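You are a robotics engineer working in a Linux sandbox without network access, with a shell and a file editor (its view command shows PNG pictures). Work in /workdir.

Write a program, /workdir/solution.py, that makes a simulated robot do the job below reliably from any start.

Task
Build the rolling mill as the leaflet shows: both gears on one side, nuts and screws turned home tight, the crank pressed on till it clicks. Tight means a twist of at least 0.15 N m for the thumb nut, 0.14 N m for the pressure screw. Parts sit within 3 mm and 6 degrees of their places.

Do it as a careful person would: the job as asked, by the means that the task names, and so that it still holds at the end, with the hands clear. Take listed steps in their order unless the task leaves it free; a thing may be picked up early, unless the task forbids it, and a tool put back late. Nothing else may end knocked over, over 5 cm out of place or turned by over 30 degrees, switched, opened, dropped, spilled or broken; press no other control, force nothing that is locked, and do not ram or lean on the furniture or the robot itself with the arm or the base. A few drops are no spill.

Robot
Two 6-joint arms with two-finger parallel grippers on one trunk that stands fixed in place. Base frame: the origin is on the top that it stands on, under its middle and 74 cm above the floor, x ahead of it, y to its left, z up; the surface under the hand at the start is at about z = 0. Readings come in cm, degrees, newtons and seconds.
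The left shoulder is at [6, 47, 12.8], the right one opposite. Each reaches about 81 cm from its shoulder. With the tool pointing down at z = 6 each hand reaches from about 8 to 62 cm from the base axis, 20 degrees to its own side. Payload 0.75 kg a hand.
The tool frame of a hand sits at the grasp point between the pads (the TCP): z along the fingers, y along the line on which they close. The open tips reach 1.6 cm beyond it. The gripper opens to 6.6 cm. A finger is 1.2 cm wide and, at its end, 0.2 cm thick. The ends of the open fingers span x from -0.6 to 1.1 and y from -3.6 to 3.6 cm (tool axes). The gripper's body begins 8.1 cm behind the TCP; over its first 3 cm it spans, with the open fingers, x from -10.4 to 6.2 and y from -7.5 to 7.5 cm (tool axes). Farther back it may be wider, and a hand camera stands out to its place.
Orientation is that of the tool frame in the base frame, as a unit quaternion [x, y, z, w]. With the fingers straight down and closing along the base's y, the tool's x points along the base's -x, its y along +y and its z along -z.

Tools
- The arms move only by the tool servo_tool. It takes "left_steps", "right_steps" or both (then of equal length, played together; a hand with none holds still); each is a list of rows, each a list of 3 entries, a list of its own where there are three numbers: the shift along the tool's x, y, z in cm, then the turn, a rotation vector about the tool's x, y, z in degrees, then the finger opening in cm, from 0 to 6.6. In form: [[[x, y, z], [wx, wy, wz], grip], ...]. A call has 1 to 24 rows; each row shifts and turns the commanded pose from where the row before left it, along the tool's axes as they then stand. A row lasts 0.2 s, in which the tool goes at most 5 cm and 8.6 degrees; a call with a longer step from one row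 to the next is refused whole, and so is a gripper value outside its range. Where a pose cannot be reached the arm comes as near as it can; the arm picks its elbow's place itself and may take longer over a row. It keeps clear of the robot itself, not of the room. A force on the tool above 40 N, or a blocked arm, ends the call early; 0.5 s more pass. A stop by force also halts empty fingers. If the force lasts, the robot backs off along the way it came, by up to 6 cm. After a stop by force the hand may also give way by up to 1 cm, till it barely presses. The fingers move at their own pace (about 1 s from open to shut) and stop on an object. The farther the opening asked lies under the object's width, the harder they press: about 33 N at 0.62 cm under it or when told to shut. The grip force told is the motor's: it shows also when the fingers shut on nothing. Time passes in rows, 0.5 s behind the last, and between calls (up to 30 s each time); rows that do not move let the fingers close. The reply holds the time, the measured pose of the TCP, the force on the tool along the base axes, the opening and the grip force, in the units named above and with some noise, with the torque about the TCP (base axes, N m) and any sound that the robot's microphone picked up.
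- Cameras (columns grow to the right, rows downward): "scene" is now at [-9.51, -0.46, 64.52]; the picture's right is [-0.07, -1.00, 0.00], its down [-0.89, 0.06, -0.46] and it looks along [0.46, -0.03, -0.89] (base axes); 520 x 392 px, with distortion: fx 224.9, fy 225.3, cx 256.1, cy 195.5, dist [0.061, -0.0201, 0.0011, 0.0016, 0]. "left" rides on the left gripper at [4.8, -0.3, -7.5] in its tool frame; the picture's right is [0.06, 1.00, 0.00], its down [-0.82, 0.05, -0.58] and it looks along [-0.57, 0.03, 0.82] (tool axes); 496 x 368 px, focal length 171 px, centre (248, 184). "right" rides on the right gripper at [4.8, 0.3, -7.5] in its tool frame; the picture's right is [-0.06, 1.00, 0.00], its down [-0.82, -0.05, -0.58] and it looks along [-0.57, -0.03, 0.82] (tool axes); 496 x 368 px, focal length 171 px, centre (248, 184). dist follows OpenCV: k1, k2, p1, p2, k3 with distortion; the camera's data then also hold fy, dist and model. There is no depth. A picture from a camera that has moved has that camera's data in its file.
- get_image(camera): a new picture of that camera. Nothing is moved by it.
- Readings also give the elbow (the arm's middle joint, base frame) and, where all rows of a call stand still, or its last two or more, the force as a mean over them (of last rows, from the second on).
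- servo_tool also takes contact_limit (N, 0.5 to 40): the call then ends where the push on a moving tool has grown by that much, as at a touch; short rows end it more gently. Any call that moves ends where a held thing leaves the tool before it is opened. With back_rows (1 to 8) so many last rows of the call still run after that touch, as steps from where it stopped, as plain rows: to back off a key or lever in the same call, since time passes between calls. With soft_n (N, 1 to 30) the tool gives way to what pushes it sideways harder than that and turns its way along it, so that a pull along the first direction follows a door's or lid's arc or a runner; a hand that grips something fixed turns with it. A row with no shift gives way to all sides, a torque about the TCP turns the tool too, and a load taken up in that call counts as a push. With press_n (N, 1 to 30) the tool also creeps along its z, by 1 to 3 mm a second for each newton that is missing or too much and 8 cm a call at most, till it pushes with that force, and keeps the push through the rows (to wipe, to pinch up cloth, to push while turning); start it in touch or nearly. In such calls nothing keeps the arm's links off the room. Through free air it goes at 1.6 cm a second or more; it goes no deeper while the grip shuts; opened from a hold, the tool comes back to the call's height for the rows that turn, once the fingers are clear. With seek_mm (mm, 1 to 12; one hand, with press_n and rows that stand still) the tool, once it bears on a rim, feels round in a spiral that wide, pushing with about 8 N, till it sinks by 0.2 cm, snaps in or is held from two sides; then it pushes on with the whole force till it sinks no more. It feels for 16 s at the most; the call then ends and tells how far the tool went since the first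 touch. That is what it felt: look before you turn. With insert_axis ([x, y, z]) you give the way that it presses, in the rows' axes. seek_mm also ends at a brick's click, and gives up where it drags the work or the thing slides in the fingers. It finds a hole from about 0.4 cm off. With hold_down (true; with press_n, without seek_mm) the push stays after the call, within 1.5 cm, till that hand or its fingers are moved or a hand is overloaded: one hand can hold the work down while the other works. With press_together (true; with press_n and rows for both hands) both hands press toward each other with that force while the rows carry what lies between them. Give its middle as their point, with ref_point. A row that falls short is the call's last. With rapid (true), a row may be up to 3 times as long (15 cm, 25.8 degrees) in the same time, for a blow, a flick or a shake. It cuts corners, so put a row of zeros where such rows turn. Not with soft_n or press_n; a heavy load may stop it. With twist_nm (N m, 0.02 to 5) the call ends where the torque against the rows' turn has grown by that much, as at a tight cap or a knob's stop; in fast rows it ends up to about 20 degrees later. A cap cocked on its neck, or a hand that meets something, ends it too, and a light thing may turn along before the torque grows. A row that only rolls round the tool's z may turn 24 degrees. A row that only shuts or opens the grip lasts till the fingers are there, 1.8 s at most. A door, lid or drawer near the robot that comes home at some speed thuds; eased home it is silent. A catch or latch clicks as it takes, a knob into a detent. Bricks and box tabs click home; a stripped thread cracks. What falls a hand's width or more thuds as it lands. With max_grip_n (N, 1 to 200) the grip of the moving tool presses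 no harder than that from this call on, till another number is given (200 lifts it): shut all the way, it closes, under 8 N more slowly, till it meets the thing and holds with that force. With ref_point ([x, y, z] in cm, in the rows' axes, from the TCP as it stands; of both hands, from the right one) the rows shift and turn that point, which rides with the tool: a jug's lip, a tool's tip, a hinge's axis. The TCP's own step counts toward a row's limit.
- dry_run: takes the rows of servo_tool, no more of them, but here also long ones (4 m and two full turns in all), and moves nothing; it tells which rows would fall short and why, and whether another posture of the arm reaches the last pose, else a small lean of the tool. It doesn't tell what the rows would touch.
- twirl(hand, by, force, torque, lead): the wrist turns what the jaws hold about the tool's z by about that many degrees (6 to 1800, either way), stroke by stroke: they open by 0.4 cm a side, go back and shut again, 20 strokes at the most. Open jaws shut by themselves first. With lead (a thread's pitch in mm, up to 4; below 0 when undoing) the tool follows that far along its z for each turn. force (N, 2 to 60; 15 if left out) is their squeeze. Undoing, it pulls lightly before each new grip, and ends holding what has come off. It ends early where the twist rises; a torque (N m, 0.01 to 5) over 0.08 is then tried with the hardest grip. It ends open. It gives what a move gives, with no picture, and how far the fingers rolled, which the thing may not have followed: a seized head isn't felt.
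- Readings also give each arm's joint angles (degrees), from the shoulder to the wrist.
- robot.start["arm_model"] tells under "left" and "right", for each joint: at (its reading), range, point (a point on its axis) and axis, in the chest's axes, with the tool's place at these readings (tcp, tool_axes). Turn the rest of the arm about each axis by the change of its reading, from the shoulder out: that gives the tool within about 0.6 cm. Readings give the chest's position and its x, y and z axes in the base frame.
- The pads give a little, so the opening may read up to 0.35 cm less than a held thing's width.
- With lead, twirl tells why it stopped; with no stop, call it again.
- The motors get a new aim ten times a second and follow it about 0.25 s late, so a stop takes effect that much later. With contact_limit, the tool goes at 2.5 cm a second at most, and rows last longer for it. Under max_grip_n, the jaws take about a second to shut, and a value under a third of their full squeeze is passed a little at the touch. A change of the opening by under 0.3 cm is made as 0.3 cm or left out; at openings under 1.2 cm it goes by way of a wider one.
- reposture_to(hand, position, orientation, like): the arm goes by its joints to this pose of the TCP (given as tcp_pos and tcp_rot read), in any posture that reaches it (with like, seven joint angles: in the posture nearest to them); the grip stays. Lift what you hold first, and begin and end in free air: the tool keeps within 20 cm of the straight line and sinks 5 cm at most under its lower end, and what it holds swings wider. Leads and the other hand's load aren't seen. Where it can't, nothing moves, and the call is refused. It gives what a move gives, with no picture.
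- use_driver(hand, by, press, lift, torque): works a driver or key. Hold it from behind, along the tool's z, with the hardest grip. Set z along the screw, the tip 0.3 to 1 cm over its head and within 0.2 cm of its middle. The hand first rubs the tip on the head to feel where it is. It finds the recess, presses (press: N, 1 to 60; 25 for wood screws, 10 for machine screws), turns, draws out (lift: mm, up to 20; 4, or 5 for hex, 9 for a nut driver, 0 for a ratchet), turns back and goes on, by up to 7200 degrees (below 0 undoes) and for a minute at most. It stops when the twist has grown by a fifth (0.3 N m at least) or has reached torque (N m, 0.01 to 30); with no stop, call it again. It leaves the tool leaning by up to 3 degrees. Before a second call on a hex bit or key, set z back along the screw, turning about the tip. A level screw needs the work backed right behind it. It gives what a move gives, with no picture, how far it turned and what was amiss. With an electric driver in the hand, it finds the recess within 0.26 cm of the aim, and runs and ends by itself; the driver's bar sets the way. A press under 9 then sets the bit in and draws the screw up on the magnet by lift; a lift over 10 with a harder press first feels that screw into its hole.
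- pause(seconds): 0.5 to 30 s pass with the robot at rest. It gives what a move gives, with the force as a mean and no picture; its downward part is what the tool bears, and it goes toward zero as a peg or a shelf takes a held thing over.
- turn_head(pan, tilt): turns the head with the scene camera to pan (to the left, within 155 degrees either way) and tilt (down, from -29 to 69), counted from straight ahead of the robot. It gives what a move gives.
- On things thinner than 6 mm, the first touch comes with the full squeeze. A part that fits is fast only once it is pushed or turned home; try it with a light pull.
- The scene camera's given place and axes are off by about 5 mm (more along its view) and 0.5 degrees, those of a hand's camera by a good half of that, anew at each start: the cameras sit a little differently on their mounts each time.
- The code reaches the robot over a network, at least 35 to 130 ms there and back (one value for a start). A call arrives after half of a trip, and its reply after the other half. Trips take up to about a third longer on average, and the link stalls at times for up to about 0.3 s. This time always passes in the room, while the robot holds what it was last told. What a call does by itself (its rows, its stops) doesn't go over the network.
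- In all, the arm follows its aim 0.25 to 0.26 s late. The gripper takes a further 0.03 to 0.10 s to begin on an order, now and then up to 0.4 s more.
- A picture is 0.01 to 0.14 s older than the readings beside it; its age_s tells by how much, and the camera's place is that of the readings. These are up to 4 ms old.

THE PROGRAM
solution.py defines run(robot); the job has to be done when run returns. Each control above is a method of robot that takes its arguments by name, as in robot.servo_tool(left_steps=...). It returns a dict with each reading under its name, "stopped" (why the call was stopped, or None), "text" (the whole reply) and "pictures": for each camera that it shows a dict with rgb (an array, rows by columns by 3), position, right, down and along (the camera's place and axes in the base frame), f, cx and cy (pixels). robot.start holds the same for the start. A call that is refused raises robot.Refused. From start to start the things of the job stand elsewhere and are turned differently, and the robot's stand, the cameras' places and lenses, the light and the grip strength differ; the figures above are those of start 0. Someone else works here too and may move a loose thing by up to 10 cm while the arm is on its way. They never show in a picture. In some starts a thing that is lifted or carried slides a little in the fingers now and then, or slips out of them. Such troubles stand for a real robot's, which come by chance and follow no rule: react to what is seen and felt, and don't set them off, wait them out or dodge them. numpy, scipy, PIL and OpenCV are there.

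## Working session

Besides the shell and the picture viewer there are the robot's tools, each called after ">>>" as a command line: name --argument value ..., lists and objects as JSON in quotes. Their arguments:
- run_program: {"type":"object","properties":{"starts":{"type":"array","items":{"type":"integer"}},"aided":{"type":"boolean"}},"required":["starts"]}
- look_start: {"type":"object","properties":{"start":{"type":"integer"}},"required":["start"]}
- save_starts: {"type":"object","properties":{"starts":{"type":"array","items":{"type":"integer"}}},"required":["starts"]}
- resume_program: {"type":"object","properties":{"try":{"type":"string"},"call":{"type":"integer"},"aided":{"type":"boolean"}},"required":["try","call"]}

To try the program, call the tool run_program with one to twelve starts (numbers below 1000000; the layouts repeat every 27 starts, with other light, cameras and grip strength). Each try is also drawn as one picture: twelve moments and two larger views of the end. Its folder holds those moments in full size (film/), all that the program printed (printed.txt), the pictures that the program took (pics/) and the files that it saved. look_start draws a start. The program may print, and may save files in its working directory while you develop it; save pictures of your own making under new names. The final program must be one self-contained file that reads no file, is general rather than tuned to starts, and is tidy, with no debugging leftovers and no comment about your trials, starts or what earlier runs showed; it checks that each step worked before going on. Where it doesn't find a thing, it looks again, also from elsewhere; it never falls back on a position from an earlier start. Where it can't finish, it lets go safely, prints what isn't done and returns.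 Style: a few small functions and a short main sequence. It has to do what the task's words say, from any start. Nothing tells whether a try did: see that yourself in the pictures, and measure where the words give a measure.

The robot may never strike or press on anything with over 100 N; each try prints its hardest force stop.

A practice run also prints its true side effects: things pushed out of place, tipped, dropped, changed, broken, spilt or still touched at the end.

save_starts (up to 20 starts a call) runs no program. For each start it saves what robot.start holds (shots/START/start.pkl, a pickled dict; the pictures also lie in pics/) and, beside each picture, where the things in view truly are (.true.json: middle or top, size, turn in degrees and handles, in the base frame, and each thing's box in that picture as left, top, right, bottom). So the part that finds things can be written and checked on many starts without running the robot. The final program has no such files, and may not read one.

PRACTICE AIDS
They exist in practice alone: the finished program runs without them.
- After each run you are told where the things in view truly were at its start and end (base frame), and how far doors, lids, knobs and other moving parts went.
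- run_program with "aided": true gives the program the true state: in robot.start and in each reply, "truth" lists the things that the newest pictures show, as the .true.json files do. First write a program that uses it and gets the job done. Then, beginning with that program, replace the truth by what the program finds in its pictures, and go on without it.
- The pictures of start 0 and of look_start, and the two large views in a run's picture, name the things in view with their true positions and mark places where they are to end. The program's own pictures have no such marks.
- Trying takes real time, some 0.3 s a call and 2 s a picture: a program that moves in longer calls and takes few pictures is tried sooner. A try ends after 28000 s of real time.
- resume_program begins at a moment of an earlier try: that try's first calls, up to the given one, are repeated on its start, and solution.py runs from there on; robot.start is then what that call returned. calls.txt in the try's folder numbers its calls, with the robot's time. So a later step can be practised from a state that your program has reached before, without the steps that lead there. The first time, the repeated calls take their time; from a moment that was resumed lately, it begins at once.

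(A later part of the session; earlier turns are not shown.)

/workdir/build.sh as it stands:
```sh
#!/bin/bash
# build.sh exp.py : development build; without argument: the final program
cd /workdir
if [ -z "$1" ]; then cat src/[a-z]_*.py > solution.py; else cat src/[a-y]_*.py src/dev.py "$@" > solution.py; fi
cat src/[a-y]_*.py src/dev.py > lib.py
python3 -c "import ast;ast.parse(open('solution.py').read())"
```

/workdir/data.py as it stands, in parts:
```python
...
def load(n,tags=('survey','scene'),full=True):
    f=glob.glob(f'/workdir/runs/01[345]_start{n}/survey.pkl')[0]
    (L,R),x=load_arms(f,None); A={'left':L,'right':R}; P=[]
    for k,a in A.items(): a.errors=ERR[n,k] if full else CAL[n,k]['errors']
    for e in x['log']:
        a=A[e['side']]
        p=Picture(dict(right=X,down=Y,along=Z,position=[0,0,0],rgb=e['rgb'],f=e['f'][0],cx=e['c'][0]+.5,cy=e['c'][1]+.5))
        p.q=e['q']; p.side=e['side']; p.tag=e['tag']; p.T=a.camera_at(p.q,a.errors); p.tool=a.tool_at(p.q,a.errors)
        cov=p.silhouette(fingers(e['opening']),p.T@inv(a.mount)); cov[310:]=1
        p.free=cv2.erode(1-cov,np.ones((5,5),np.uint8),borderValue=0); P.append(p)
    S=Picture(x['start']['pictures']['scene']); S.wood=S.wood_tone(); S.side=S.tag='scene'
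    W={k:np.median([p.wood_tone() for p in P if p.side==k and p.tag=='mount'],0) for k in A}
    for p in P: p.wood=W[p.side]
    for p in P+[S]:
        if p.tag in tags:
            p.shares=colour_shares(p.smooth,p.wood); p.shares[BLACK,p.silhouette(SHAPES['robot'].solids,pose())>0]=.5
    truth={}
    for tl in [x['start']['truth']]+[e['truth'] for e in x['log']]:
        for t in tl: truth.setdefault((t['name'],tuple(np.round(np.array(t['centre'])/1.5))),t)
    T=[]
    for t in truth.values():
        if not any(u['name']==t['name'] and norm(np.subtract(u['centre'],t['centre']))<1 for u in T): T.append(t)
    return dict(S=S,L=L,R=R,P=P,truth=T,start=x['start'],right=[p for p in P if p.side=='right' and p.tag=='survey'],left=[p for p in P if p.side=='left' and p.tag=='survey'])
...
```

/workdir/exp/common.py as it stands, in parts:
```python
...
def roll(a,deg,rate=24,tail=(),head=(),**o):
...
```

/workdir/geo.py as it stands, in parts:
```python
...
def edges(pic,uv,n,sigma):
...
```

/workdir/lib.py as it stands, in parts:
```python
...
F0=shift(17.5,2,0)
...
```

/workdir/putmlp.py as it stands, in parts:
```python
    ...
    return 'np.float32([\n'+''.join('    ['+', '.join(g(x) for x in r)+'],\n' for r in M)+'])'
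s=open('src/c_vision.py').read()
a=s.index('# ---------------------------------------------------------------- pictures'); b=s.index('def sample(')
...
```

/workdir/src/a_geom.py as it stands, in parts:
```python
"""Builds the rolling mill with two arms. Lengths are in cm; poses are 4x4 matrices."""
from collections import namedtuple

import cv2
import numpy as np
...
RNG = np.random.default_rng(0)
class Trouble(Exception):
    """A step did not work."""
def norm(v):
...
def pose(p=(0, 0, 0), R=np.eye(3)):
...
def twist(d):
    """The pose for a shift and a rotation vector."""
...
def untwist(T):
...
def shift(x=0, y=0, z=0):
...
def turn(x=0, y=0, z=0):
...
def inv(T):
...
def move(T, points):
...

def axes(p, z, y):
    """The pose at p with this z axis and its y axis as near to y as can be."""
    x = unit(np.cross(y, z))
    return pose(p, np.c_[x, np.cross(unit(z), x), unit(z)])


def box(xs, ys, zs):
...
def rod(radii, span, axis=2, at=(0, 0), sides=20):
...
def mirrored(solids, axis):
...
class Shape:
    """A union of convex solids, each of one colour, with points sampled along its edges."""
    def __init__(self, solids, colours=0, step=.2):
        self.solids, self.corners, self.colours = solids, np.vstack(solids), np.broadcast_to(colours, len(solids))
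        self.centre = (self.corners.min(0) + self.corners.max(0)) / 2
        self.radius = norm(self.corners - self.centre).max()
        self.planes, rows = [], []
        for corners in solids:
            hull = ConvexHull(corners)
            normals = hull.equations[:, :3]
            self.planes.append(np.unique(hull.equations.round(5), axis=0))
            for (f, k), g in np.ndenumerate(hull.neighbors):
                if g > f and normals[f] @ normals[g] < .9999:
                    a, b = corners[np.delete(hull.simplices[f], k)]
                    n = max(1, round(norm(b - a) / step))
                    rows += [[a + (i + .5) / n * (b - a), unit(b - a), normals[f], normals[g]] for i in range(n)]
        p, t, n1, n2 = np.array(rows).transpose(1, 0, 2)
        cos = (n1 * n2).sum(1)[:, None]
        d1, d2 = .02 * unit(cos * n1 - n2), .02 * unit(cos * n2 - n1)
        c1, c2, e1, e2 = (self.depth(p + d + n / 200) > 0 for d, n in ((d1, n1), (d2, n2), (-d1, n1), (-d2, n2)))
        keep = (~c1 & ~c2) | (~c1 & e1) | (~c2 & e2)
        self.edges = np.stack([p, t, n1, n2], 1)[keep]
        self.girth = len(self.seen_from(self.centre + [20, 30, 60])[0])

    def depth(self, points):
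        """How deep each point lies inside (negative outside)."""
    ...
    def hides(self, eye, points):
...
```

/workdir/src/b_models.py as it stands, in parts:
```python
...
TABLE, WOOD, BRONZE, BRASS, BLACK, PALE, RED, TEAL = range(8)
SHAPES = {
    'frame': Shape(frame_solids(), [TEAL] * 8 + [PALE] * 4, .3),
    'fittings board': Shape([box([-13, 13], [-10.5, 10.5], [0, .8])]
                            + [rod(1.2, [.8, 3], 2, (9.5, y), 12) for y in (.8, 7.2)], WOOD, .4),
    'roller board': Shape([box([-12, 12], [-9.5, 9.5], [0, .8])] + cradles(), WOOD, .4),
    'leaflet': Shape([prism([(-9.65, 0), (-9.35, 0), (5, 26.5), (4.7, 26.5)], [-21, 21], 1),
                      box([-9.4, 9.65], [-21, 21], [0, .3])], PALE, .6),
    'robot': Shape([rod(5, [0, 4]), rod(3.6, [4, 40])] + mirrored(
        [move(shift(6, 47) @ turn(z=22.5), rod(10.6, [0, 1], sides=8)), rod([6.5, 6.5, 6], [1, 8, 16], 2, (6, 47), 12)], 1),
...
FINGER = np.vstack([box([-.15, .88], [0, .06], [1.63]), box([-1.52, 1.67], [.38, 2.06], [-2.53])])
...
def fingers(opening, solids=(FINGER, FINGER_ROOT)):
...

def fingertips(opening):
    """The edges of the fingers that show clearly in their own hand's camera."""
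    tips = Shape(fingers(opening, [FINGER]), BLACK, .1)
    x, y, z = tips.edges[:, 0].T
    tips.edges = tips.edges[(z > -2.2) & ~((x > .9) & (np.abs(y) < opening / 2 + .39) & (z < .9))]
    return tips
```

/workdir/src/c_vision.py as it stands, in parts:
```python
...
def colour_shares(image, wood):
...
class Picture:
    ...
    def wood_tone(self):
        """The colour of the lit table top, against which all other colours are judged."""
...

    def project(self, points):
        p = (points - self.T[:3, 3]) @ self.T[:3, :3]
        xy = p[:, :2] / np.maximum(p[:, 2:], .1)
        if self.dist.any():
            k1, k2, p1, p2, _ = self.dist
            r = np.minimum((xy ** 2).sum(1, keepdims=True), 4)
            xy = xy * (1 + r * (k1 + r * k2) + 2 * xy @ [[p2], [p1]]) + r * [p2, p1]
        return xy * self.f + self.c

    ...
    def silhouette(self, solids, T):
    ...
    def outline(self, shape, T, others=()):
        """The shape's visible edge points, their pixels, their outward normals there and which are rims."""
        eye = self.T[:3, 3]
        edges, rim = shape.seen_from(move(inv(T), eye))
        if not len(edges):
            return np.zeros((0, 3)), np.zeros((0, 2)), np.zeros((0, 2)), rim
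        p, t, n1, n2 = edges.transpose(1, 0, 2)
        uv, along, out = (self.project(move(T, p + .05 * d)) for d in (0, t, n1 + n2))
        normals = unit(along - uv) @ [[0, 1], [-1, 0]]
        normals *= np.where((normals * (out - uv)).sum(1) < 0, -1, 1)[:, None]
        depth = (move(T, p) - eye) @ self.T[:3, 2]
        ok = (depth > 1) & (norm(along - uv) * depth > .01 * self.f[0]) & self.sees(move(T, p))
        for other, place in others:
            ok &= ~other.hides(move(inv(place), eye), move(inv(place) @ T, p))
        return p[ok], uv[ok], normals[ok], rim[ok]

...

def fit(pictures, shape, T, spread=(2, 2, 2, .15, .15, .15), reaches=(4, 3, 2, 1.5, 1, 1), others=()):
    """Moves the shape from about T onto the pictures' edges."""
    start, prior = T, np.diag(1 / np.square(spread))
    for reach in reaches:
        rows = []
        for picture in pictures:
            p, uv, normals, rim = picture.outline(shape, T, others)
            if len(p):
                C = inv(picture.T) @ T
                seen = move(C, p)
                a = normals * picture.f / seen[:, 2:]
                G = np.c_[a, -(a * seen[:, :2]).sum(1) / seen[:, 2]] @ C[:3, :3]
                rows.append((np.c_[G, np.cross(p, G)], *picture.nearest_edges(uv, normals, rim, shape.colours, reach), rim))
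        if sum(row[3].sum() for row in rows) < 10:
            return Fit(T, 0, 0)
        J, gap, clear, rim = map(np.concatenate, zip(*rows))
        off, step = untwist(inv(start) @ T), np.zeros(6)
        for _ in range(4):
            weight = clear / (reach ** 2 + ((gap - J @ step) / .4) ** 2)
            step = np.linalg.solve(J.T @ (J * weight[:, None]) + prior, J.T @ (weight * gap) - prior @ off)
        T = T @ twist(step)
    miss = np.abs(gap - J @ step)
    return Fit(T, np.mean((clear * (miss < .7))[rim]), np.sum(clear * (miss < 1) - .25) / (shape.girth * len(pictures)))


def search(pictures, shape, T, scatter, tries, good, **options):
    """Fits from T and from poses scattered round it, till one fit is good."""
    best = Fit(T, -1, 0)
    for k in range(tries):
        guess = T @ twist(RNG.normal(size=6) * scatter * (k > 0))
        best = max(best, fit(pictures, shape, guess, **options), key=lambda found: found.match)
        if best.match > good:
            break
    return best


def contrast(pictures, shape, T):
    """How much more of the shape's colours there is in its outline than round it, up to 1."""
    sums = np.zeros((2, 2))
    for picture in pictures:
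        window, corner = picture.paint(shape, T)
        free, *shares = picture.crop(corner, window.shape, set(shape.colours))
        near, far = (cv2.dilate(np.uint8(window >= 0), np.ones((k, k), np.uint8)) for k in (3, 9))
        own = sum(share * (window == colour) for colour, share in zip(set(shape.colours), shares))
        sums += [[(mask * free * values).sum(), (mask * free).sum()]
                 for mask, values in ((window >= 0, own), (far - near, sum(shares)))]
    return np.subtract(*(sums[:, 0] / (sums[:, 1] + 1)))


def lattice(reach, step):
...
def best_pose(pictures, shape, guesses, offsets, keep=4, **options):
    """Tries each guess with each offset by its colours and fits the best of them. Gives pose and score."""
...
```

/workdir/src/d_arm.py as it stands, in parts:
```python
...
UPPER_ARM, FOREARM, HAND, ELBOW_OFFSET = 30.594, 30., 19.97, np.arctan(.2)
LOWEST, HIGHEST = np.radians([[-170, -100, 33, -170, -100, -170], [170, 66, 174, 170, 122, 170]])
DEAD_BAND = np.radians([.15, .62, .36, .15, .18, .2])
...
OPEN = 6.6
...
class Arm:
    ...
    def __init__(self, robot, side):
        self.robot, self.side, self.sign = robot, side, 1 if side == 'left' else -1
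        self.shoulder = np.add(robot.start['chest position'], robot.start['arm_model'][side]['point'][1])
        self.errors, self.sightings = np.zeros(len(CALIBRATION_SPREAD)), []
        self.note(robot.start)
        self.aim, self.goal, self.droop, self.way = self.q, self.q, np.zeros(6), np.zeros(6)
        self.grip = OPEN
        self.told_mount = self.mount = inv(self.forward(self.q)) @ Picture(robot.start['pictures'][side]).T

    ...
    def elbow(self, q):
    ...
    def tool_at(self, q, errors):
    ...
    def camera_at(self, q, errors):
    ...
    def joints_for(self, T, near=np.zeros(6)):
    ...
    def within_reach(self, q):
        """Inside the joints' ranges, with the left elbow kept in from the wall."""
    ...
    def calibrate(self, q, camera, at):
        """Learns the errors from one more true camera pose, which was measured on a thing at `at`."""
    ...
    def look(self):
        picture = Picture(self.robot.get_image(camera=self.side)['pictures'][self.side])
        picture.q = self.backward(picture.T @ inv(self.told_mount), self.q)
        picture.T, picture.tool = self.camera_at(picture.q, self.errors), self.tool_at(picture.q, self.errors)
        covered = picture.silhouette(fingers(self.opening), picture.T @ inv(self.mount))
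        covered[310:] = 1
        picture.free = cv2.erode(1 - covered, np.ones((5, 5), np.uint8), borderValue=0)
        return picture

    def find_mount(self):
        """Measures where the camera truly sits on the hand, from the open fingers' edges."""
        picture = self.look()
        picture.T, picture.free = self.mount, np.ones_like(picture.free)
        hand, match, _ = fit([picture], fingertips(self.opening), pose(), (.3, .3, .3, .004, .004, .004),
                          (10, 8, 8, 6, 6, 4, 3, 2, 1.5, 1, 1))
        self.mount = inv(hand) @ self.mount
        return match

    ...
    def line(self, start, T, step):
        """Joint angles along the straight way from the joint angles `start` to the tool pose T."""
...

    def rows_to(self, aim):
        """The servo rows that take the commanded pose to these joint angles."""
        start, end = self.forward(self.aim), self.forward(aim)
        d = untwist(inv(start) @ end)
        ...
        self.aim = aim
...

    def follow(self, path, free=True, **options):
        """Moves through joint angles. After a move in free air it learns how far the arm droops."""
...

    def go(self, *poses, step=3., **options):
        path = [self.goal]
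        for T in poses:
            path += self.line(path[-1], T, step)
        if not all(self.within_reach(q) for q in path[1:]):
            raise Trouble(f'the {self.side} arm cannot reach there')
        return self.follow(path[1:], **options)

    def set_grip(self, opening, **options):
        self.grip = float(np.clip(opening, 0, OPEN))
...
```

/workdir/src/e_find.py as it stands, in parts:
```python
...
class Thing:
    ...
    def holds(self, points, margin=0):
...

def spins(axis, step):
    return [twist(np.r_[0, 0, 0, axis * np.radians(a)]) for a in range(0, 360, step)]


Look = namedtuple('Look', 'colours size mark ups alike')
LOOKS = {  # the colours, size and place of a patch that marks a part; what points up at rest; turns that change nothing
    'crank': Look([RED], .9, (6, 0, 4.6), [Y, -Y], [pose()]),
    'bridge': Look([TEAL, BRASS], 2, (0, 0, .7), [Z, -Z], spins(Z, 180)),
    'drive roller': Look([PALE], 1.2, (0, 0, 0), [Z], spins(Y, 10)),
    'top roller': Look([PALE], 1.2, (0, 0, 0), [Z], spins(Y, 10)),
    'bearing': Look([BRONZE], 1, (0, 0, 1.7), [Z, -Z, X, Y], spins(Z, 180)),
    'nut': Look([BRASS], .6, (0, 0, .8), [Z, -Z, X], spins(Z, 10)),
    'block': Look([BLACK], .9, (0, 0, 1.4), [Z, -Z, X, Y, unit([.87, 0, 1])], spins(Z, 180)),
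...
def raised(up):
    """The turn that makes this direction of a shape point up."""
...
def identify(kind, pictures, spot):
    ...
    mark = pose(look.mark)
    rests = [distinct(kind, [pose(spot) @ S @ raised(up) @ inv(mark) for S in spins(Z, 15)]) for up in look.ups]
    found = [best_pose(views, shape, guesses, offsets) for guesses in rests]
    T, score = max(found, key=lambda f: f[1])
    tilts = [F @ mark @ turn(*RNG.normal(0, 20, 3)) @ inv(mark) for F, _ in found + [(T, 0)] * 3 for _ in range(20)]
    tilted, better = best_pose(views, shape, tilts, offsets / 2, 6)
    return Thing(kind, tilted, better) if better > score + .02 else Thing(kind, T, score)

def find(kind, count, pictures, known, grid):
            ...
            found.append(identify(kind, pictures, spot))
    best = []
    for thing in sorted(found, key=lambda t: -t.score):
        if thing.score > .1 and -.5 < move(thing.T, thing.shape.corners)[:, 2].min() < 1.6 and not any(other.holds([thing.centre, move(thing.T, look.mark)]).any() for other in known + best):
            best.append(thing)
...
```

View /workdir/v/x0.png

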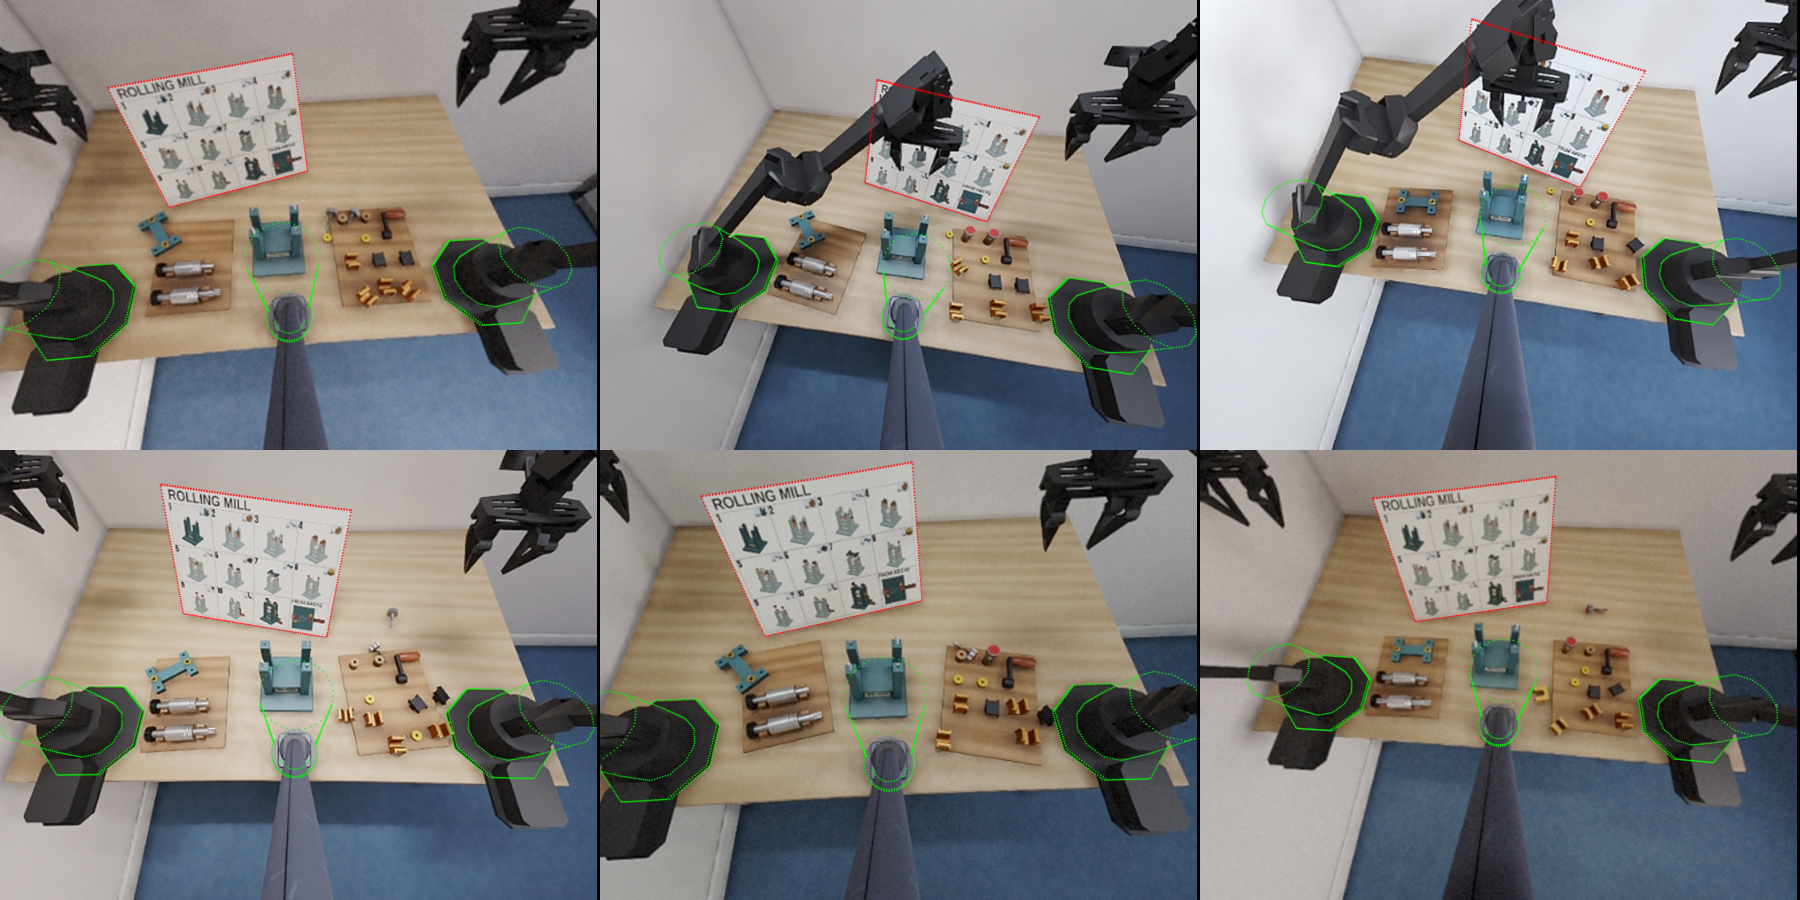

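```bash
cd /workdir && python3 - <<'E'
s=open('src/a_geom.py').read()
s=s.replace("from collections import namedtuple\n","from collections import namedtuple\nfrom functools import lru_cache\n")
s=s.replace('''def axes(p, z, y):''','''def spins(axis, step):
    return [turn(*axis * a) for a in range(0, 360, step)]


def axes(p, z, y):''')
s=s.replace("        self.girth =","        self.skin = np.vstack([self.corners, self.edges[:, 0]])\n        self.girth =")
open('src/a_geom.py','w').write(s)

s=open('src/b_models.py').read()
s=s.replace("Shape([rod(5, [0, 4]), rod(3.6, [4, 40])] + mirrored(","Shape([rod(5, [0, 4]), rod(3.8, [4, 9]), np.vstack([rod(3, [9]), rod(3, [40], 2, (-6, 0))])] + mirrored(")
s=s.replace("SHAPES = {\n","SHAPES = {\n    'table': Shape([box([-7, 80], [-62, 62], [-3, 0])], TABLE, 20),\n")
s=s.replace('''def fingertips(opening):''','''@lru_cache(None)
def hand(opening):
    """What a hand can bump into things with: fingers, rail, two cameras and wrist."""
    root = box([-2.4, 2.8], [.4, 2.7], [-5.5, -7.2])
    finger = [np.vstack([FINGER, box([-.25, .95], [.22], [1.6])]), np.vstack([FINGER[4:], root])]
    return Shape(fingers(opening, finger) + [box([-2.7, 2.7], [-7.5, 7.5], [-7.2, -12]), box([2.7, 6.3], [-2, 2], [-7, -11]),
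                                             box([-11.6, -2.7], [-2.3, 2.3], [-8.2, -14]), rod(4, [-12, -23], sides=8)], BLACK, .45)


def fingertips(opening):''')
open('src/b_models.py','w').write(s)

s=open('src/c_vision.py').read()
s=s.replace('''reaches=(4, 3, 2, 1.5, 1, 1), others=()):
    """Moves the shape from about T onto the pictures' edges."""
    start, prior = T, np.diag(1 / np.square(spread))''','''reaches=(4, 3, 2, 1.5, 1, 1), others=(), pivot=None):
    """Moves the shape from about T onto the pictures' edges. The spread is what is likely along the pivot's axes."""
    P = pose() if pivot is None else inv(T) @ pivot
    start, prior = T @ P, np.diag(1 / np.square(spread))''')
s=s.replace("C = inv(picture.T) @ T\n","C, p = inv(picture.T) @ T @ P, move(inv(P), p)\n")
s=s.replace("untwist(inv(start) @ T), np.zeros(6)","untwist(inv(start) @ T @ P), np.zeros(6)").replace("        T = T @ twist(step)\n","        T = T @ P @ twist(step) @ inv(P)\n")
s=s.replace('''        for other, place in others:
            ok &= ~other.hides(move(inv(place), eye), move(inv(place) @ T, p))''','''        for other in others:
            ok &= ~other.shape.hides(move(inv(other.T), eye), move(inv(other.T) @ T, p))''')
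open('src/c_vision.py','w').write(s)

s=open('src/d_arm.py').read()
s=s.replace("[[-170, -100, 33, -170, -100, -170], [170, 66, 174, 170, 122, 170]]","[[-170, -100, 33, -150, 12, -170], [170, 66, 174, 150, 122, 170]]")
open('src/d_arm.py','w').write(s)

s=open('src/e_find.py').read()
i=s.index('def spins'); j=s.index('Look = ')
s=s[:i]+s[j:]
s=s.replace("spins(Y, 10)","spins(Y, 15)").replace("spins(Z, 10)","spins(Z, 15)")
open('src/e_find.py','w').write(s)
E
cat > src/f_plan.py <<'E'


# ---------------------------------------------------------------- planning

class Room:
    """Tells how far something is from a set of things."""

    def __init__(self, things):
        self.things = [(thing.shape, inv(thing.T), thing.centre) for thing in things]
        self.skin = np.vstack([move(thing.T, thing.shape.skin) for thing in things])

    def distance(self, points, enough=2.):
        for shape, back, centre in self.things:
            near = points[((points - centre) ** 2).sum(1) < (shape.radius + enough) ** 2]
            if len(near):
                enough = min(enough, -shape.depth(move(back, near)).max())
        return enough

    def gap(self, shape, T):
        skin = move(inv(T), self.skin)
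        skin = skin[((skin > shape.corners.min(0) - 2) & (skin < shape.corners.max(0) + 2)).all(1)]
        return self.distance(move(T, shape.skin), -shape.depth(skin).max(initial=-2))

    def arm_gap(self, arm, q, opening, load=None):
        """For the hand, what it holds and the forearm. An arm that cannot stand so has none."""
        if not arm.within_reach(q):
            return -9
        tool = arm.tool_at(q, arm.errors)
        forearm = self.distance(np.linspace(move(tool, -HAND * Z), arm.elbow(q), 8), 6) - 4
        return min(forearm, self.gap(hand(round(opening, 1)), tool), self.gap(load.shape, tool @ load.T) if load else 2)


PINCHES = {  # where the pads meet a part, the axis along which they close and its width there
    'bearing': [((1.25, 0, 2.85), Y, 2.7), ((0, 0, .55), Y, 2.7), ((0, 0, 1.9), X, 3.11)],
    'block': [((0, 0, 1.95), Y, 2.7), ((0, 0, 1.75), X, 3.11)],
    'drive roller': [((0, .3, 0), X, 3.4)],
    'top roller': [((0, .3, 0), X, 3.4)],
    'bridge': [((0, 0, 1.1), X, 2.72)],
    'nut': [((0, 0, 1.05), Y, 2.2)],
    'screw': [((0, 0, 5.3), Y, 2.9)],
    'crank': [((2.3, 0, 1.485), Z, .71), ((6, 0, 3.5), X, 2.34)],
}
PAD = np.array([.37, 0, .93])
Grip = namedtuple('Grip', 'G width')  # G: the tool's pose in the part's axes
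Hold = namedtuple('Hold', 'cost T opening')  # T: the part's pose, of those that are alike


@lru_cache(None)
def grips(kind):
    part = Room([Thing(kind, pose())])
    ways = [Grip(axes(point, np.roll(closing, 1), closing) @ lean @ flip @ pose(-PAD), width)
            for point, closing, width in PINCHES[kind] for lean in spins(Y, 10) for flip in spins(Z, 180)]
    return [grip for grip in ways if part.gap(hand(round(grip.width + .3, 1)), grip.G) > 0]


class Site:
    """Where a part lies or goes, `out` being its way out of there, and how it can be held there."""

    def __init__(self, kind, T, out, room, spares=(.8,)):
        self.kind, self.T, self.out, self.room, self.spares, self.holds = kind, T, out, room, spares, {}
        self.poses = T @ np.array(LOOKS[kind].alike)
        G = np.array([grip.G for grip in grips(kind)])
        lean = np.degrees(np.arccos(np.clip(-G[:, :3, 2] @ self.poses[:, 2, :3].T, -1, 1)))
        hidden = np.array([-move(inv(g), SHAPES[kind].centre)[0] for g in G]).clip(-1, 1) / 5 + .2
        self.costs = np.where(lean < 66, (lean / 35) ** 2 + hidden[:, None], np.inf)

    def clearance(self, arm, tool, opening):
        least = 2
        for T in [tool @ shift(z=-d) for d in (0, 6, 1.5, 3.5)] + [pose(self.out * k / 3) @ tool for k in (1, 2, 3)]:
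            least = min(least, self.room.arm_gap(arm, arm.joints_for(T), opening))
            if least < .05:
                break
        return least

    def hold(self, arm, k):
        """The best way for this arm to hold the part here in its grip number k."""
        if (arm, k) not in self.holds:
            grip, best, ways = grips(self.kind)[k], Hold(np.inf, None, 0), []
            for T, cost in zip(self.poses[self.costs[k] < 9], self.costs[k][self.costs[k] < 9]):
                q = arm.joints_for(T @ grip.G)
                if arm.within_reach(q):
                    strain = np.exp(-np.minimum(q - LOWEST, HIGHEST - q) / .15).sum() + (q[5] / 6) ** 2
                    ways.append(Hold(cost + strain, T, 0))
            for way in sorted(ways, key=lambda w: w.cost):
                for n, spare in enumerate(self.spares):
                    if way.cost + .3 * n < best.cost - .1:
                        gap = self.clearance(arm, way.T @ grip.G, grip.width + spare)
                        cost = way.cost + .3 * n + 5 * max(.35 - gap, 0) if gap >= .05 else np.inf
                        best = min(best, Hold(cost, way.T, grip.width + spare), key=lambda h: h.cost)
            self.holds[arm, k] = best
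        return self.holds[arm, k]


Carry = namedtuple('Carry', 'cost arm grip start end')
NO_CARRY = Carry(np.inf, None, None, None, None)


def plan_carry(arms, first, second):
    """The best arm and grip that fit both sites."""
    best, bounds = NO_CARRY, first.costs.min(1) + second.costs.min(1)
    for k in np.argsort(bounds):
        for arm in arms:
            if bounds[k] < best.cost and first.hold(arm, k).cost < best.cost:
                cost = first.hold(arm, k).cost + second.hold(arm, k).cost
                if cost < best.cost:
                    best = Carry(cost, arm, grips(first.kind)[k], first.hold(arm, k), second.hold(arm, k))
    return best


def resting_places(kind, room, near):
    """Poses on free spots of the table, the upright ones and those near a point first."""
    ring = rod([0, 2, 2 + SHAPES[kind].radius], [3, 3, 3], sides=10)
    spots = [p for p in lattice((21, 36, 0), 1.5) + [24, 0, 0] if room.distance(ring + p, 3) > 2.4]
    spots = sorted(spots, key=lambda p: norm(p - near))[:80]
    for up in [up for up in LOOKS[kind].ups if up[2] >= 0 and not (kind == 'screw' and up[2])]:
        rest = raised(up) @ pose(-SHAPES[kind].centre)
        rest[2, 3] -= move(rest, SHAPES[kind].corners)[:, 2].min()
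        yield [pose(spots[k // 2]) @ turn(z=k * 137.5) @ rest for k in range(2 * len(spots))]


def plan_stopover(arms, source, goal):
    """The best carry to a place on the table from where the part can go on to its goal, or at least more upright."""
    fallback = NO_CARRY
    for poses in resting_places(source.kind, source.room, goal.T[:3, 3]):
        found = []
        for T in poses:
            site = Site(source.kind, T, 3 * Z, source.room, (1.4,))
            there = plan_carry(arms, source, site)
            if there.arm and not fallback.arm and T[2, 2] > source.T[2, 2] + .3:
                fallback = there
            onward = plan_carry(arms, goal, site) if there.arm else NO_CARRY
            if onward.arm:
                found.append(there._replace(cost=there.cost + onward.cost))
            if len(found) == 6:
                break
        if found:
            return min(found, key=lambda carry: carry.cost)
    return fallback


def plan_way(arm, room, goal, opening, load):
    """Tool poses that lead the arm to the goal clear of everything, the lowest way first."""
    start, end = arm.tool_at(arm.goal, arm.errors), arm.joints_for(goal)
    ends = [(T[:3, 3], room.arm_gap(arm, q, opening, load)) for T, q in ((start, arm.goal), (goal, end))]

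    def clear(poses):
        path = arm.path(poses, 1.2)
        for q in [path[k] for k in RNG.permutation(len(path))]:
            p = arm.tool_at(q, arm.errors)[:3, 3]
            if room.arm_gap(arm, q, opening, load) < min([1.3] + [max(g, -1) - .15 + norm(p - at) / 8 for at, g in ends]):
                return False
        return True

    def lifted(T, z):
        return [shift(z=z - T[2, 3]) @ T] if z > T[2, 3] + 1 else []

    low = min(start[2, 3], goal[2, 3])
    ways = [[]] + [lifted(start, z) + lifted(goal, z) for z in np.arange(low + 3, 36, 3)]
    for _ in range(150):
        via = arm.tool_at(arm.goal + RNG.uniform() * (end - arm.goal) + RNG.normal(0, .25, 6), arm.errors)
        ways.append(lifted(start, start[2, 3] + RNG.uniform(-3, 8)) + (lifted(via, RNG.uniform(low, 30)) or [via])
                    + lifted(goal, goal[2, 3] + RNG.uniform(-3, 8)))
    for way in ways if ends[1][1] > -.3 else []:
        if clear(way + [goal]):
            return way + [goal]
    raise Trouble(f'the {arm.side} arm has no clear way')
E
python3 - <<'E'
s=open('/workdir/src/d_arm.py').read()
old=s[s.index('    def go(self'):s.index('    def set_grip')]
new='''    def go(self, *poses, step=3., **options):
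        path = self.path(poses, step)
        if not all(self.within_reach(q) for q in path):
            raise Trouble(f'the {self.side} arm cannot reach there')
        return self.follow(path, **options)

'''
s=s.replace(old,new)
s=s.replace('''    def rows_to(self''','''    def path(self, poses, step):
        path = [self.goal]
        for T in poses:
            path += self.line(path[-1], T, step)
        return path[1:]

    def rows_to(self''')
open('/workdir/src/d_arm.py','w').write(s)
E
./build.sh exp/e9.py; export OMP_NUM_THREADS=1 OPENBLAS_NUM_THREADS=1; (python3 t17.py "range(0,27,2)" > v/a.txt 2>&1 & python3 t17.py "range(1,27,2)" > v/b.txt 2>&1; wait); sort -n v/a.txt v/b.txt
```

```text
0 cr 0.66 | br 0.61 | dr 0.47 (0.39) | to 0.43 | be 0.56 0.56 0.56 0.56 | nu 0.80 0.79 | bl 0.63 0.61 (0.39) | sc 0.54 0.48 27
1 cr 0.67 | br 0.71 | dr 0.49 (0.46) | to 0.49 | be 0.57 0.57 0.55 0.54 | nu 0.79 0.78 | bl 0.63 0.50 (0.14) | sc 0.62 0.56 32
2 cr 0.63 (0.19) | br 0.71 | dr 0.45!6.5/1 (0.43) | to 0.34!6.5/3 | be 0.57 0.56 0.56 0.55 | nu 0.75 0.60 | bl 0.62 0.60 | sc 0.53 0.43 29
3 cr 0.54 | br 0.67 (0.12) | dr 0.52 (0.42) | to 0.45 | be 0.49 0.49 0.49 0.46 | nu 0.66 0.59 | bl 0.46 0.45 | sc 0.49!0.3/6 0.42 39
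4 cr 0.67 | br 0.70 | dr 0.49 (0.49) | to 0.53 | be 0.64 0.63 0.60 0.57 | nu 0.78 0.51 | bl 0.65 0.58 | sc 0.57 0.52 (0.27) 35
5 cr 0.58 | br 0.70 | dr 0.44!6.5/1 (0.41) | to 0.38!6.5/2 | be 0.58 0.56 0.54 0.50 | nu 0.70 0.66 | bl 0.56 0.28!0.4/81 | sc 0.52 0.41 (0.12) 41
6 cr 0.64 | br 0.73 | dr 0.43!6.5/1 (0.43) | to 0.38!6.5/1 | be 0.55 0.54 0.54 0.51 | nu 0.70 0.69 | bl 0.59 0.55 | sc 0.51 0.48 32
7 cr 0.62 | br 0.71 | dr 0.47 (0.41) | to 0.45 | be 0.60 0.54 0.53 0.51 | nu 0.77 0.76 | bl 0.59 0.57 | sc 0.55 0.51 (0.11) 35
8 cr 0.60 | br 0.73 | dr 0.50 (0.46) | to 0.48 | be 0.56 0.54 0.52 0.51 | nu 0.79 0.78 | bl 0.56 0.50 | sc 0.52 0.45 35
9 cr 0.59 | br 0.69 | dr 0.40!6.5/0 (0.36) | to 0.35!6.4/1 | be 0.55 0.54 0.54 0.52 | nu 0.75 0.73 | bl 0.54 0.53 | sc 0.63 0.59 36
10 cr 0.66 | br 0.61 | dr 0.42 (0.40) | to 0.42 | be 0.62 0.58 0.55 0.54 | nu 0.77 0.75 | bl 0.63 0.60 | sc 0.63 0.57 37
11 cr 0.67 (0.19) | br 0.68 (0.17) | dr 0.63 (0.46) | to 0.50 | be 0.62 0.60 0.58 0.55 | nu 0.80 0.78 | bl 0.66 0.61 | sc 0.60 0.58 33
12 cr 0.54 | br 0.68 | dr 0.49 (0.45) | to 0.50 | be 0.51 0.48 0.48 0.47 | nu 0.74 0.54 | bl 0.51 0.47 | sc 0.56 0.52 (0.24) 35
13 cr 0.58 | br 0.70 | dr 0.59 (0.47) | to 0.50 | be 0.57 0.55 0.48 0.46 | nu 0.73 0.62 | bl 0.47 0.38 | sc 0.51 0.49 (0.17) 34
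14 cr 0.67 | br 0.75 | dr 0.47!6.5/1 (0.42) | to 0.52!6.6/1 | be 0.57 0.56 0.56 0.53 | nu 0.79 0.69 | bl 0.63 0.52!0.4/90 | sc 0.68 0.49 31
15 cr 0.64 (0.21) | br 0.71 | dr 0.52 (0.48) | to 0.52 | be 0.59 0.59 0.59 0.56 | nu 0.79 0.66 | bl 0.63 0.62 | sc 0.55 0.52 (0.24) 33
16 cr 0.65 (0.19) | br 0.69 | dr 0.46 (0.45) | to 0.49 | be 0.60 0.59 0.58 0.57 | nu 0.80 0.79 | bl 0.62 0.56 | sc 0.61 0.56 36
17 cr 0.58 | br 0.70 | dr 0.61 (0.47) | to 0.51 | be 0.60 0.55 0.51 0.51 | nu 0.76 0.72 | bl 0.57 0.34!0.2/76 | sc 0.55 0.53 (0.29) 34
18 cr 0.66 | br 0.71 | dr 0.47 (0.43) | to 0.46 | be 0.58 0.58 0.56 0.56 | nu 0.76 0.45!0.1/133 | bl 0.65 0.60 | sc 0.66 0.61 37
19 cr 0.58 | br 0.67 | dr 0.55 (0.49) | to 0.53 (0.19) | be 0.59 0.59 0.59 0.57 | nu 0.67 0.58 | bl 0.61 0.55 | sc 0.51 0.51 (0.24) 39
20 cr 0.58 (0.16) | br 0.71 | dr 0.50 (0.43) | to 0.45 | be 0.62 0.56 0.55 0.51 | nu 0.75 0.70 | bl 0.58 0.57 | sc 0.54 0.48 36
21 cr 0.55 | br 0.68 | dr 0.61 (0.47) | to 0.48 | be 0.54 0.53!0.3/0 0.50!0.3/1 0.50!0.3/0 | nu 0.74 0.71 | bl 0.58 0.56!0.3/0 | sc 0.48!0.4/0 0.47 (0.16) 41
22 cr 0.62 (0.18) | br 0.69 | dr 0.42!6.5/1 (0.42) | to 0.48!6.5/0 | be 0.60 0.59 0.55 0.52 | nu 0.76 0.75 | bl 0.64 0.42 | sc 0.57 0.49 (0.15) 32
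23 cr 0.64 | br 0.70 | dr 0.50 (0.46) | to 0.51 | be 0.55 0.55!0.3/7 0.51 0.51 | nu 0.73 0.66 | bl 0.57 0.51 (0.24) | sc 0.57 0.42 35
24 cr 0.63 | br 0.69 | dr 0.56 (0.41) | to 0.45 | be 0.61 0.57 0.55 0.53 | nu 0.80 0.47!1.3/124 (0.40) | bl 0.58 0.57 | sc 0.59 0.47 31
25 cr 0.58 (0.19) | br 0.70 | dr 0.51 (0.46) | to 0.49 | be 0.55 0.54 0.53 0.53 | nu 0.71 0.70 | bl 0.54 0.52 | sc 0.49 0.47 (0.13) 30
26 cr 0.65 | br 0.68 | dr 0.40 (0.35) | to 0.38 | be 0.61 0.58 0.57 0.54 | nu 0.80 0.76 | bl 0.62 0.59 | sc 0.59 0.57 (0.27) 31
```

```bash
cd /workdir && python3 - <<'E'
s=open('src/c_vision.py').read()
s=s.replace('''    """Moves the shape from about T onto the pictures' edges. The spread is what is likely along the pivot's axes."""
    P = pose() if pivot is None else inv(T) @ pivot''','''    """Moves the shape from about T onto the pictures' edges. The spread of its shift and turn is along the pivot's axes."""
    P = inv(T) @ (pose(move(T, shape.centre)) if pivot is None else pivot)''')
s=s.replace('''    def project(self, points):''','''    def read_colours(self, wood):
        """Nothing can be told of black parts in front of the black robot."""
        self.shares = colour_shares(self.smooth, wood)
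        self.shares[BLACK, self.silhouette(SHAPES['robot'].solids, pose()) > 0] = .5

    def project(self, points):''')
i=s.index('def search('); j=s.index('def contrast')
s=s[:i]+s[j:]
open('src/c_vision.py','w').write(s)
s=open('src/e_find.py').read()
s=s.replace("found = [best_pose(views, shape, guesses, offsets) for guesses in rests]","found = [best_pose(views, shape, guesses, offsets, spread=LEVEL) for guesses in rests]")
s=s.replace("    tilted, better = best_pose(views, shape, tilts, offsets / 2, 6)\n","    tilted, better = max(best_pose(views, shape, tilts, offsets / 2, 6), best_pose(views, shape, [T], offsets / 4),\n                         key=lambda f: f[1])\n")
s=s.replace("Look = namedtuple","LEVEL = (2, 2, 2, 1e-4, 1e-4, .15)\nLook = namedtuple")
s=s.replace("    best = []\n    for thing in sorted","    best = []\n    for thing in sorted").replace("    return best\n","    return best[:count]\n").replace("thing.score > .1 and","thing.score > .25 and")
s+='''

FIXTURES = {  # where to search for the big things: middle and reach of the search, and turns
    'frame': ((18, 0), (12, 12), range(-90, 90, 10)),
    'fittings board': ((14, -23), (8, 8), range(-180, 180, 10)),
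    'roller board': ((14, 23), (8, 8), range(-180, 180, 10)),
    'leaflet': ((46, 0), (8, 24), range(-36, 37, 12)),
}


def find_fixture(kind, picture):
    middle, reach, yaws = FIXTURES[kind]
    guesses = [pose(p + [*middle, 0]) @ turn(z=yaw) for p in lattice((*reach, 0), 4) for yaw in yaws]
    T, score = best_pose([picture], SHAPES[kind], guesses, lattice((2, 2, 0), .4), 999 if kind == 'leaflet' else 8,
                         spread=(5, 5, 1e-3, 1e-4, 1e-4, .2), reaches=(8, 6, 4, 3, 2, 1, 1))
    return Thing(kind, T, score)
'''
open('src/e_find.py','w').write(s)
s=open('src/d_arm.py').read()
s=s.replace("""        self.grip = OPEN
""","""        self.grip, self.load, self.wood = OPEN, None, None
""")
s=s.replace("""np.ones((5, 5), np.uint8), borderValue=0)
        return picture""","""np.ones((5, 5), np.uint8), borderValue=0)
        self.wood = picture.wood_tone() if self.wood is None else self.wood
        picture.read_colours(self.wood)
        return picture""")
s=s.replace("picture.T, picture.free = self.mount, np.ones_like(picture.free)","picture.T, picture.free, picture.shares = self.mount, np.ones_like(picture.free), None")
s=s.replace("(10, 8, 8, 6, 6, 4, 3, 2, 1.5, 1, 1))","(10, 8, 8, 6, 6, 4, 3, 2, 1.5, 1, 1), pivot=pose())")
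open('src/d_arm.py','w').write(s)
s=open('data.py').read()
s=s.replace("            p.shares=colour_shares(p.smooth,p.wood); p.shares[BLACK,p.silhouette(SHAPES['robot'].solids,pose())>0]=.5","            p.read_colours(p.wood)")
open('data.py','w').write(s)
E
./build.sh exp/e9.py
cat > t24.py <<'E'
from data import *
import sys
for n in eval(sys.argv[1]):
    d=load(n,tags=('frame',)); o=[]; t0=time.time()
    for a in (d['L'],d['R']):
        ref=a.errors.copy(); a.errors=a.errors*0; a.sightings=[]; P=[p for p in d['P'] if p.side==a.side and p.tag=='frame']; ms=[]
        for rnd in range(2):
            for i,p in enumerate(P):
                p.T=a.camera_at(p.q,a.errors); r=3/(1+len(a.sightings))
                T,s=best_pose([p],SHAPES['frame'],[F0@turn(*RNG.normal(0,r,3)) for _ in range(6)],lattice((r,r,r),r/6),6,reaches=(6,4,3,2,1.5,1,1))
                f=fit([p],SHAPES['frame'],T,reaches=(1,))
                a.sightings=[x for x in a.sightings if x[0] is not p.q]
                if f.match>.45: a.calibrate(p.q,F0@inv(T)@p.T,[17.5,2,9])
                ms.append(f.match)
        dev=[norm((a.tool_at(p.q,a.errors)-a.tool_at(p.q,ref))[:3,3]) for p in d['P'] if p.side==a.side]
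        o.append(f'{np.array(ms[:6])} {min(ms[6:]):.2f} dev {max(dev):.2f}')
    print(n,*o,round(time.time()-t0),flush=True)
E
export OMP_NUM_THREADS=1 OPENBLAS_NUM_THREADS=1; (python3 t24.py "range(0,27,2)" > v/a.txt 2>&1 & python3 t24.py "range(1,27,2)" > v/b.txt 2>&1; wait); sort -n v/a.txt v/b.txt
```

```text
0 [0.67 0.65 0.71 0.66 0.67 0.56] 0.56 dev 0.13 [0.78 0.78 0.76 0.76 0.72 0.73] 0.62 dev 0.12 8
1 [0.88 0.89 0.92 0.78 0.86 0.78] 0.78 dev 0.08 [0.82 0.85 0.9  0.82 0.83 0.78] 0.77 dev 0.09 8
2 [0.9  0.92 0.92 0.79 0.88 0.82] 0.79 dev 0.02 [0.83 0.84 0.91 0.84 0.82 0.77] 0.77 dev 0.06 8
3 [0.88 0.87 0.89 0.82 0.85 0.78] 0.77 dev 0.14 [0.57 0.74 0.65 0.71 0.65 0.63] 0.57 dev 0.16 8
4 [0.87 0.82 0.86 0.82 0.81 0.78] 0.78 dev 0.15 [0.78 0.86 0.81 0.85 0.79 0.78] 0.74 dev 0.10 8
5 [0.88 0.88 0.88 0.85 0.84 0.77] 0.77 dev 0.19 [0.75 0.76 0.74 0.76 0.77 0.69] 0.70 dev 0.16 8
6 [0.87 0.89 0.9  0.8  0.86 0.82] 0.81 dev 0.11 [0.78 0.86 0.9  0.79 0.83 0.77] 0.76 dev 0.17 8
7 [0.89 0.86 0.88 0.8  0.84 0.79] 0.79 dev 0.12 [0.75 0.8  0.84 0.79 0.78 0.73] 0.73 dev 0.08 9
8 [0.86 0.9  0.89 0.75 0.84 0.77] 0.75 dev 0.09 [0.64 0.72 0.78 0.76 0.73 0.69] 0.63 dev 0.14 8
9 [0.86 0.83 0.88 0.75 0.84 0.77] 0.76 dev 0.11 [0.59 0.67 0.71 0.65 0.66 0.61] 0.59 dev 0.11 9
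10 [0.85 0.82 0.83 0.79 0.78 0.74] 0.74 dev 0.18 [0.8  0.85 0.74 0.85 0.74 0.75] 0.73 dev 0.19 8
11 [0.88 0.81 0.88 0.78 0.84 0.77] 0.77 dev 0.12 [0.77 0.79 0.8  0.85 0.76 0.77] 0.76 dev 0.11 8
12 [0.83 0.82 0.85 0.75 0.84 0.76] 0.75 dev 0.19 [0.6  0.67 0.68 0.61 0.65 0.55] 0.55 dev 0.15 8
13 [0.86 0.82 0.86 0.8  0.82 0.8 ] 0.80 dev 0.12 [0.56 0.71 0.65 0.65 0.64 0.6 ] 0.56 dev 0.15 8
14 [0.81 0.83 0.86 0.8  0.84 0.78] 0.77 dev 0.11 [0.79 0.78 0.84 0.79 0.75 0.75] 0.75 dev 0.12 8
15 [0.87 0.84 0.88 0.82 0.81 0.79] 0.79 dev 0.08 [0.76 0.8  0.79 0.84 0.74 0.74] 0.71 dev 0.08 8
16 [0.8  0.77 0.82 0.78 0.76 0.75] 0.75 dev 0.07 [0.77 0.81 0.79 0.83 0.79 0.79] 0.76 dev 0.16 8
17 [0.79 0.8  0.76 0.74 0.73 0.71] 0.71 dev 0.10 [0.75 0.78 0.73 0.79 0.76 0.75] 0.74 dev 0.26 8
18 [0.9  0.89 0.86 0.82 0.87 0.8 ] 0.80 dev 0.16 [0.81 0.86 0.86 0.85 0.81 0.75] 0.75 dev 0.09 9
19 [0.83 0.8  0.84 0.75 0.82 0.8 ] 0.75 dev 0.05 [0.84 0.83 0.88 0.82 0.82 0.77] 0.77 dev 0.16 8
20 [0.89 0.88 0.91 0.82 0.89 0.76] 0.77 dev 0.09 [0.81 0.84 0.9  0.82 0.79 0.75] 0.75 dev 0.13 8
21 [0.76 0.72 0.71 0.72 0.67 0.64] 0.64 dev 0.22 [0.72 0.69 0.7  0.66 0.7  0.65] 0.66 dev 0.40 8
22 [0.81 0.79 0.8  0.75 0.8  0.73] 0.73 dev 0.08 [0.83 0.82 0.83 0.82 0.8  0.74] 0.74 dev 0.07 8
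23 [0.84 0.8  0.82 0.77 0.74 0.73] 0.73 dev 0.08 [0.77 0.79 0.76 0.81 0.78 0.74] 0.74 dev 0.16 8
24 [0.87 0.86 0.87 0.81 0.84 0.8 ] 0.80 dev 0.11 [0.75 0.76 0.79 0.69 0.7  0.69] 0.69 dev 0.06 8
25 [0.84 0.91 0.87 0.75 0.85 0.78] 0.75 dev 0.03 [0.72 0.71 0.76 0.69 0.68 0.64] 0.64 dev 0.09 8
26 [0.8  0.73 0.8  0.73 0.77 0.71] 0.71 dev 0.16 [0.71 0.78 0.76 0.81 0.75 0.76] 0.67 dev 0.05 8
```

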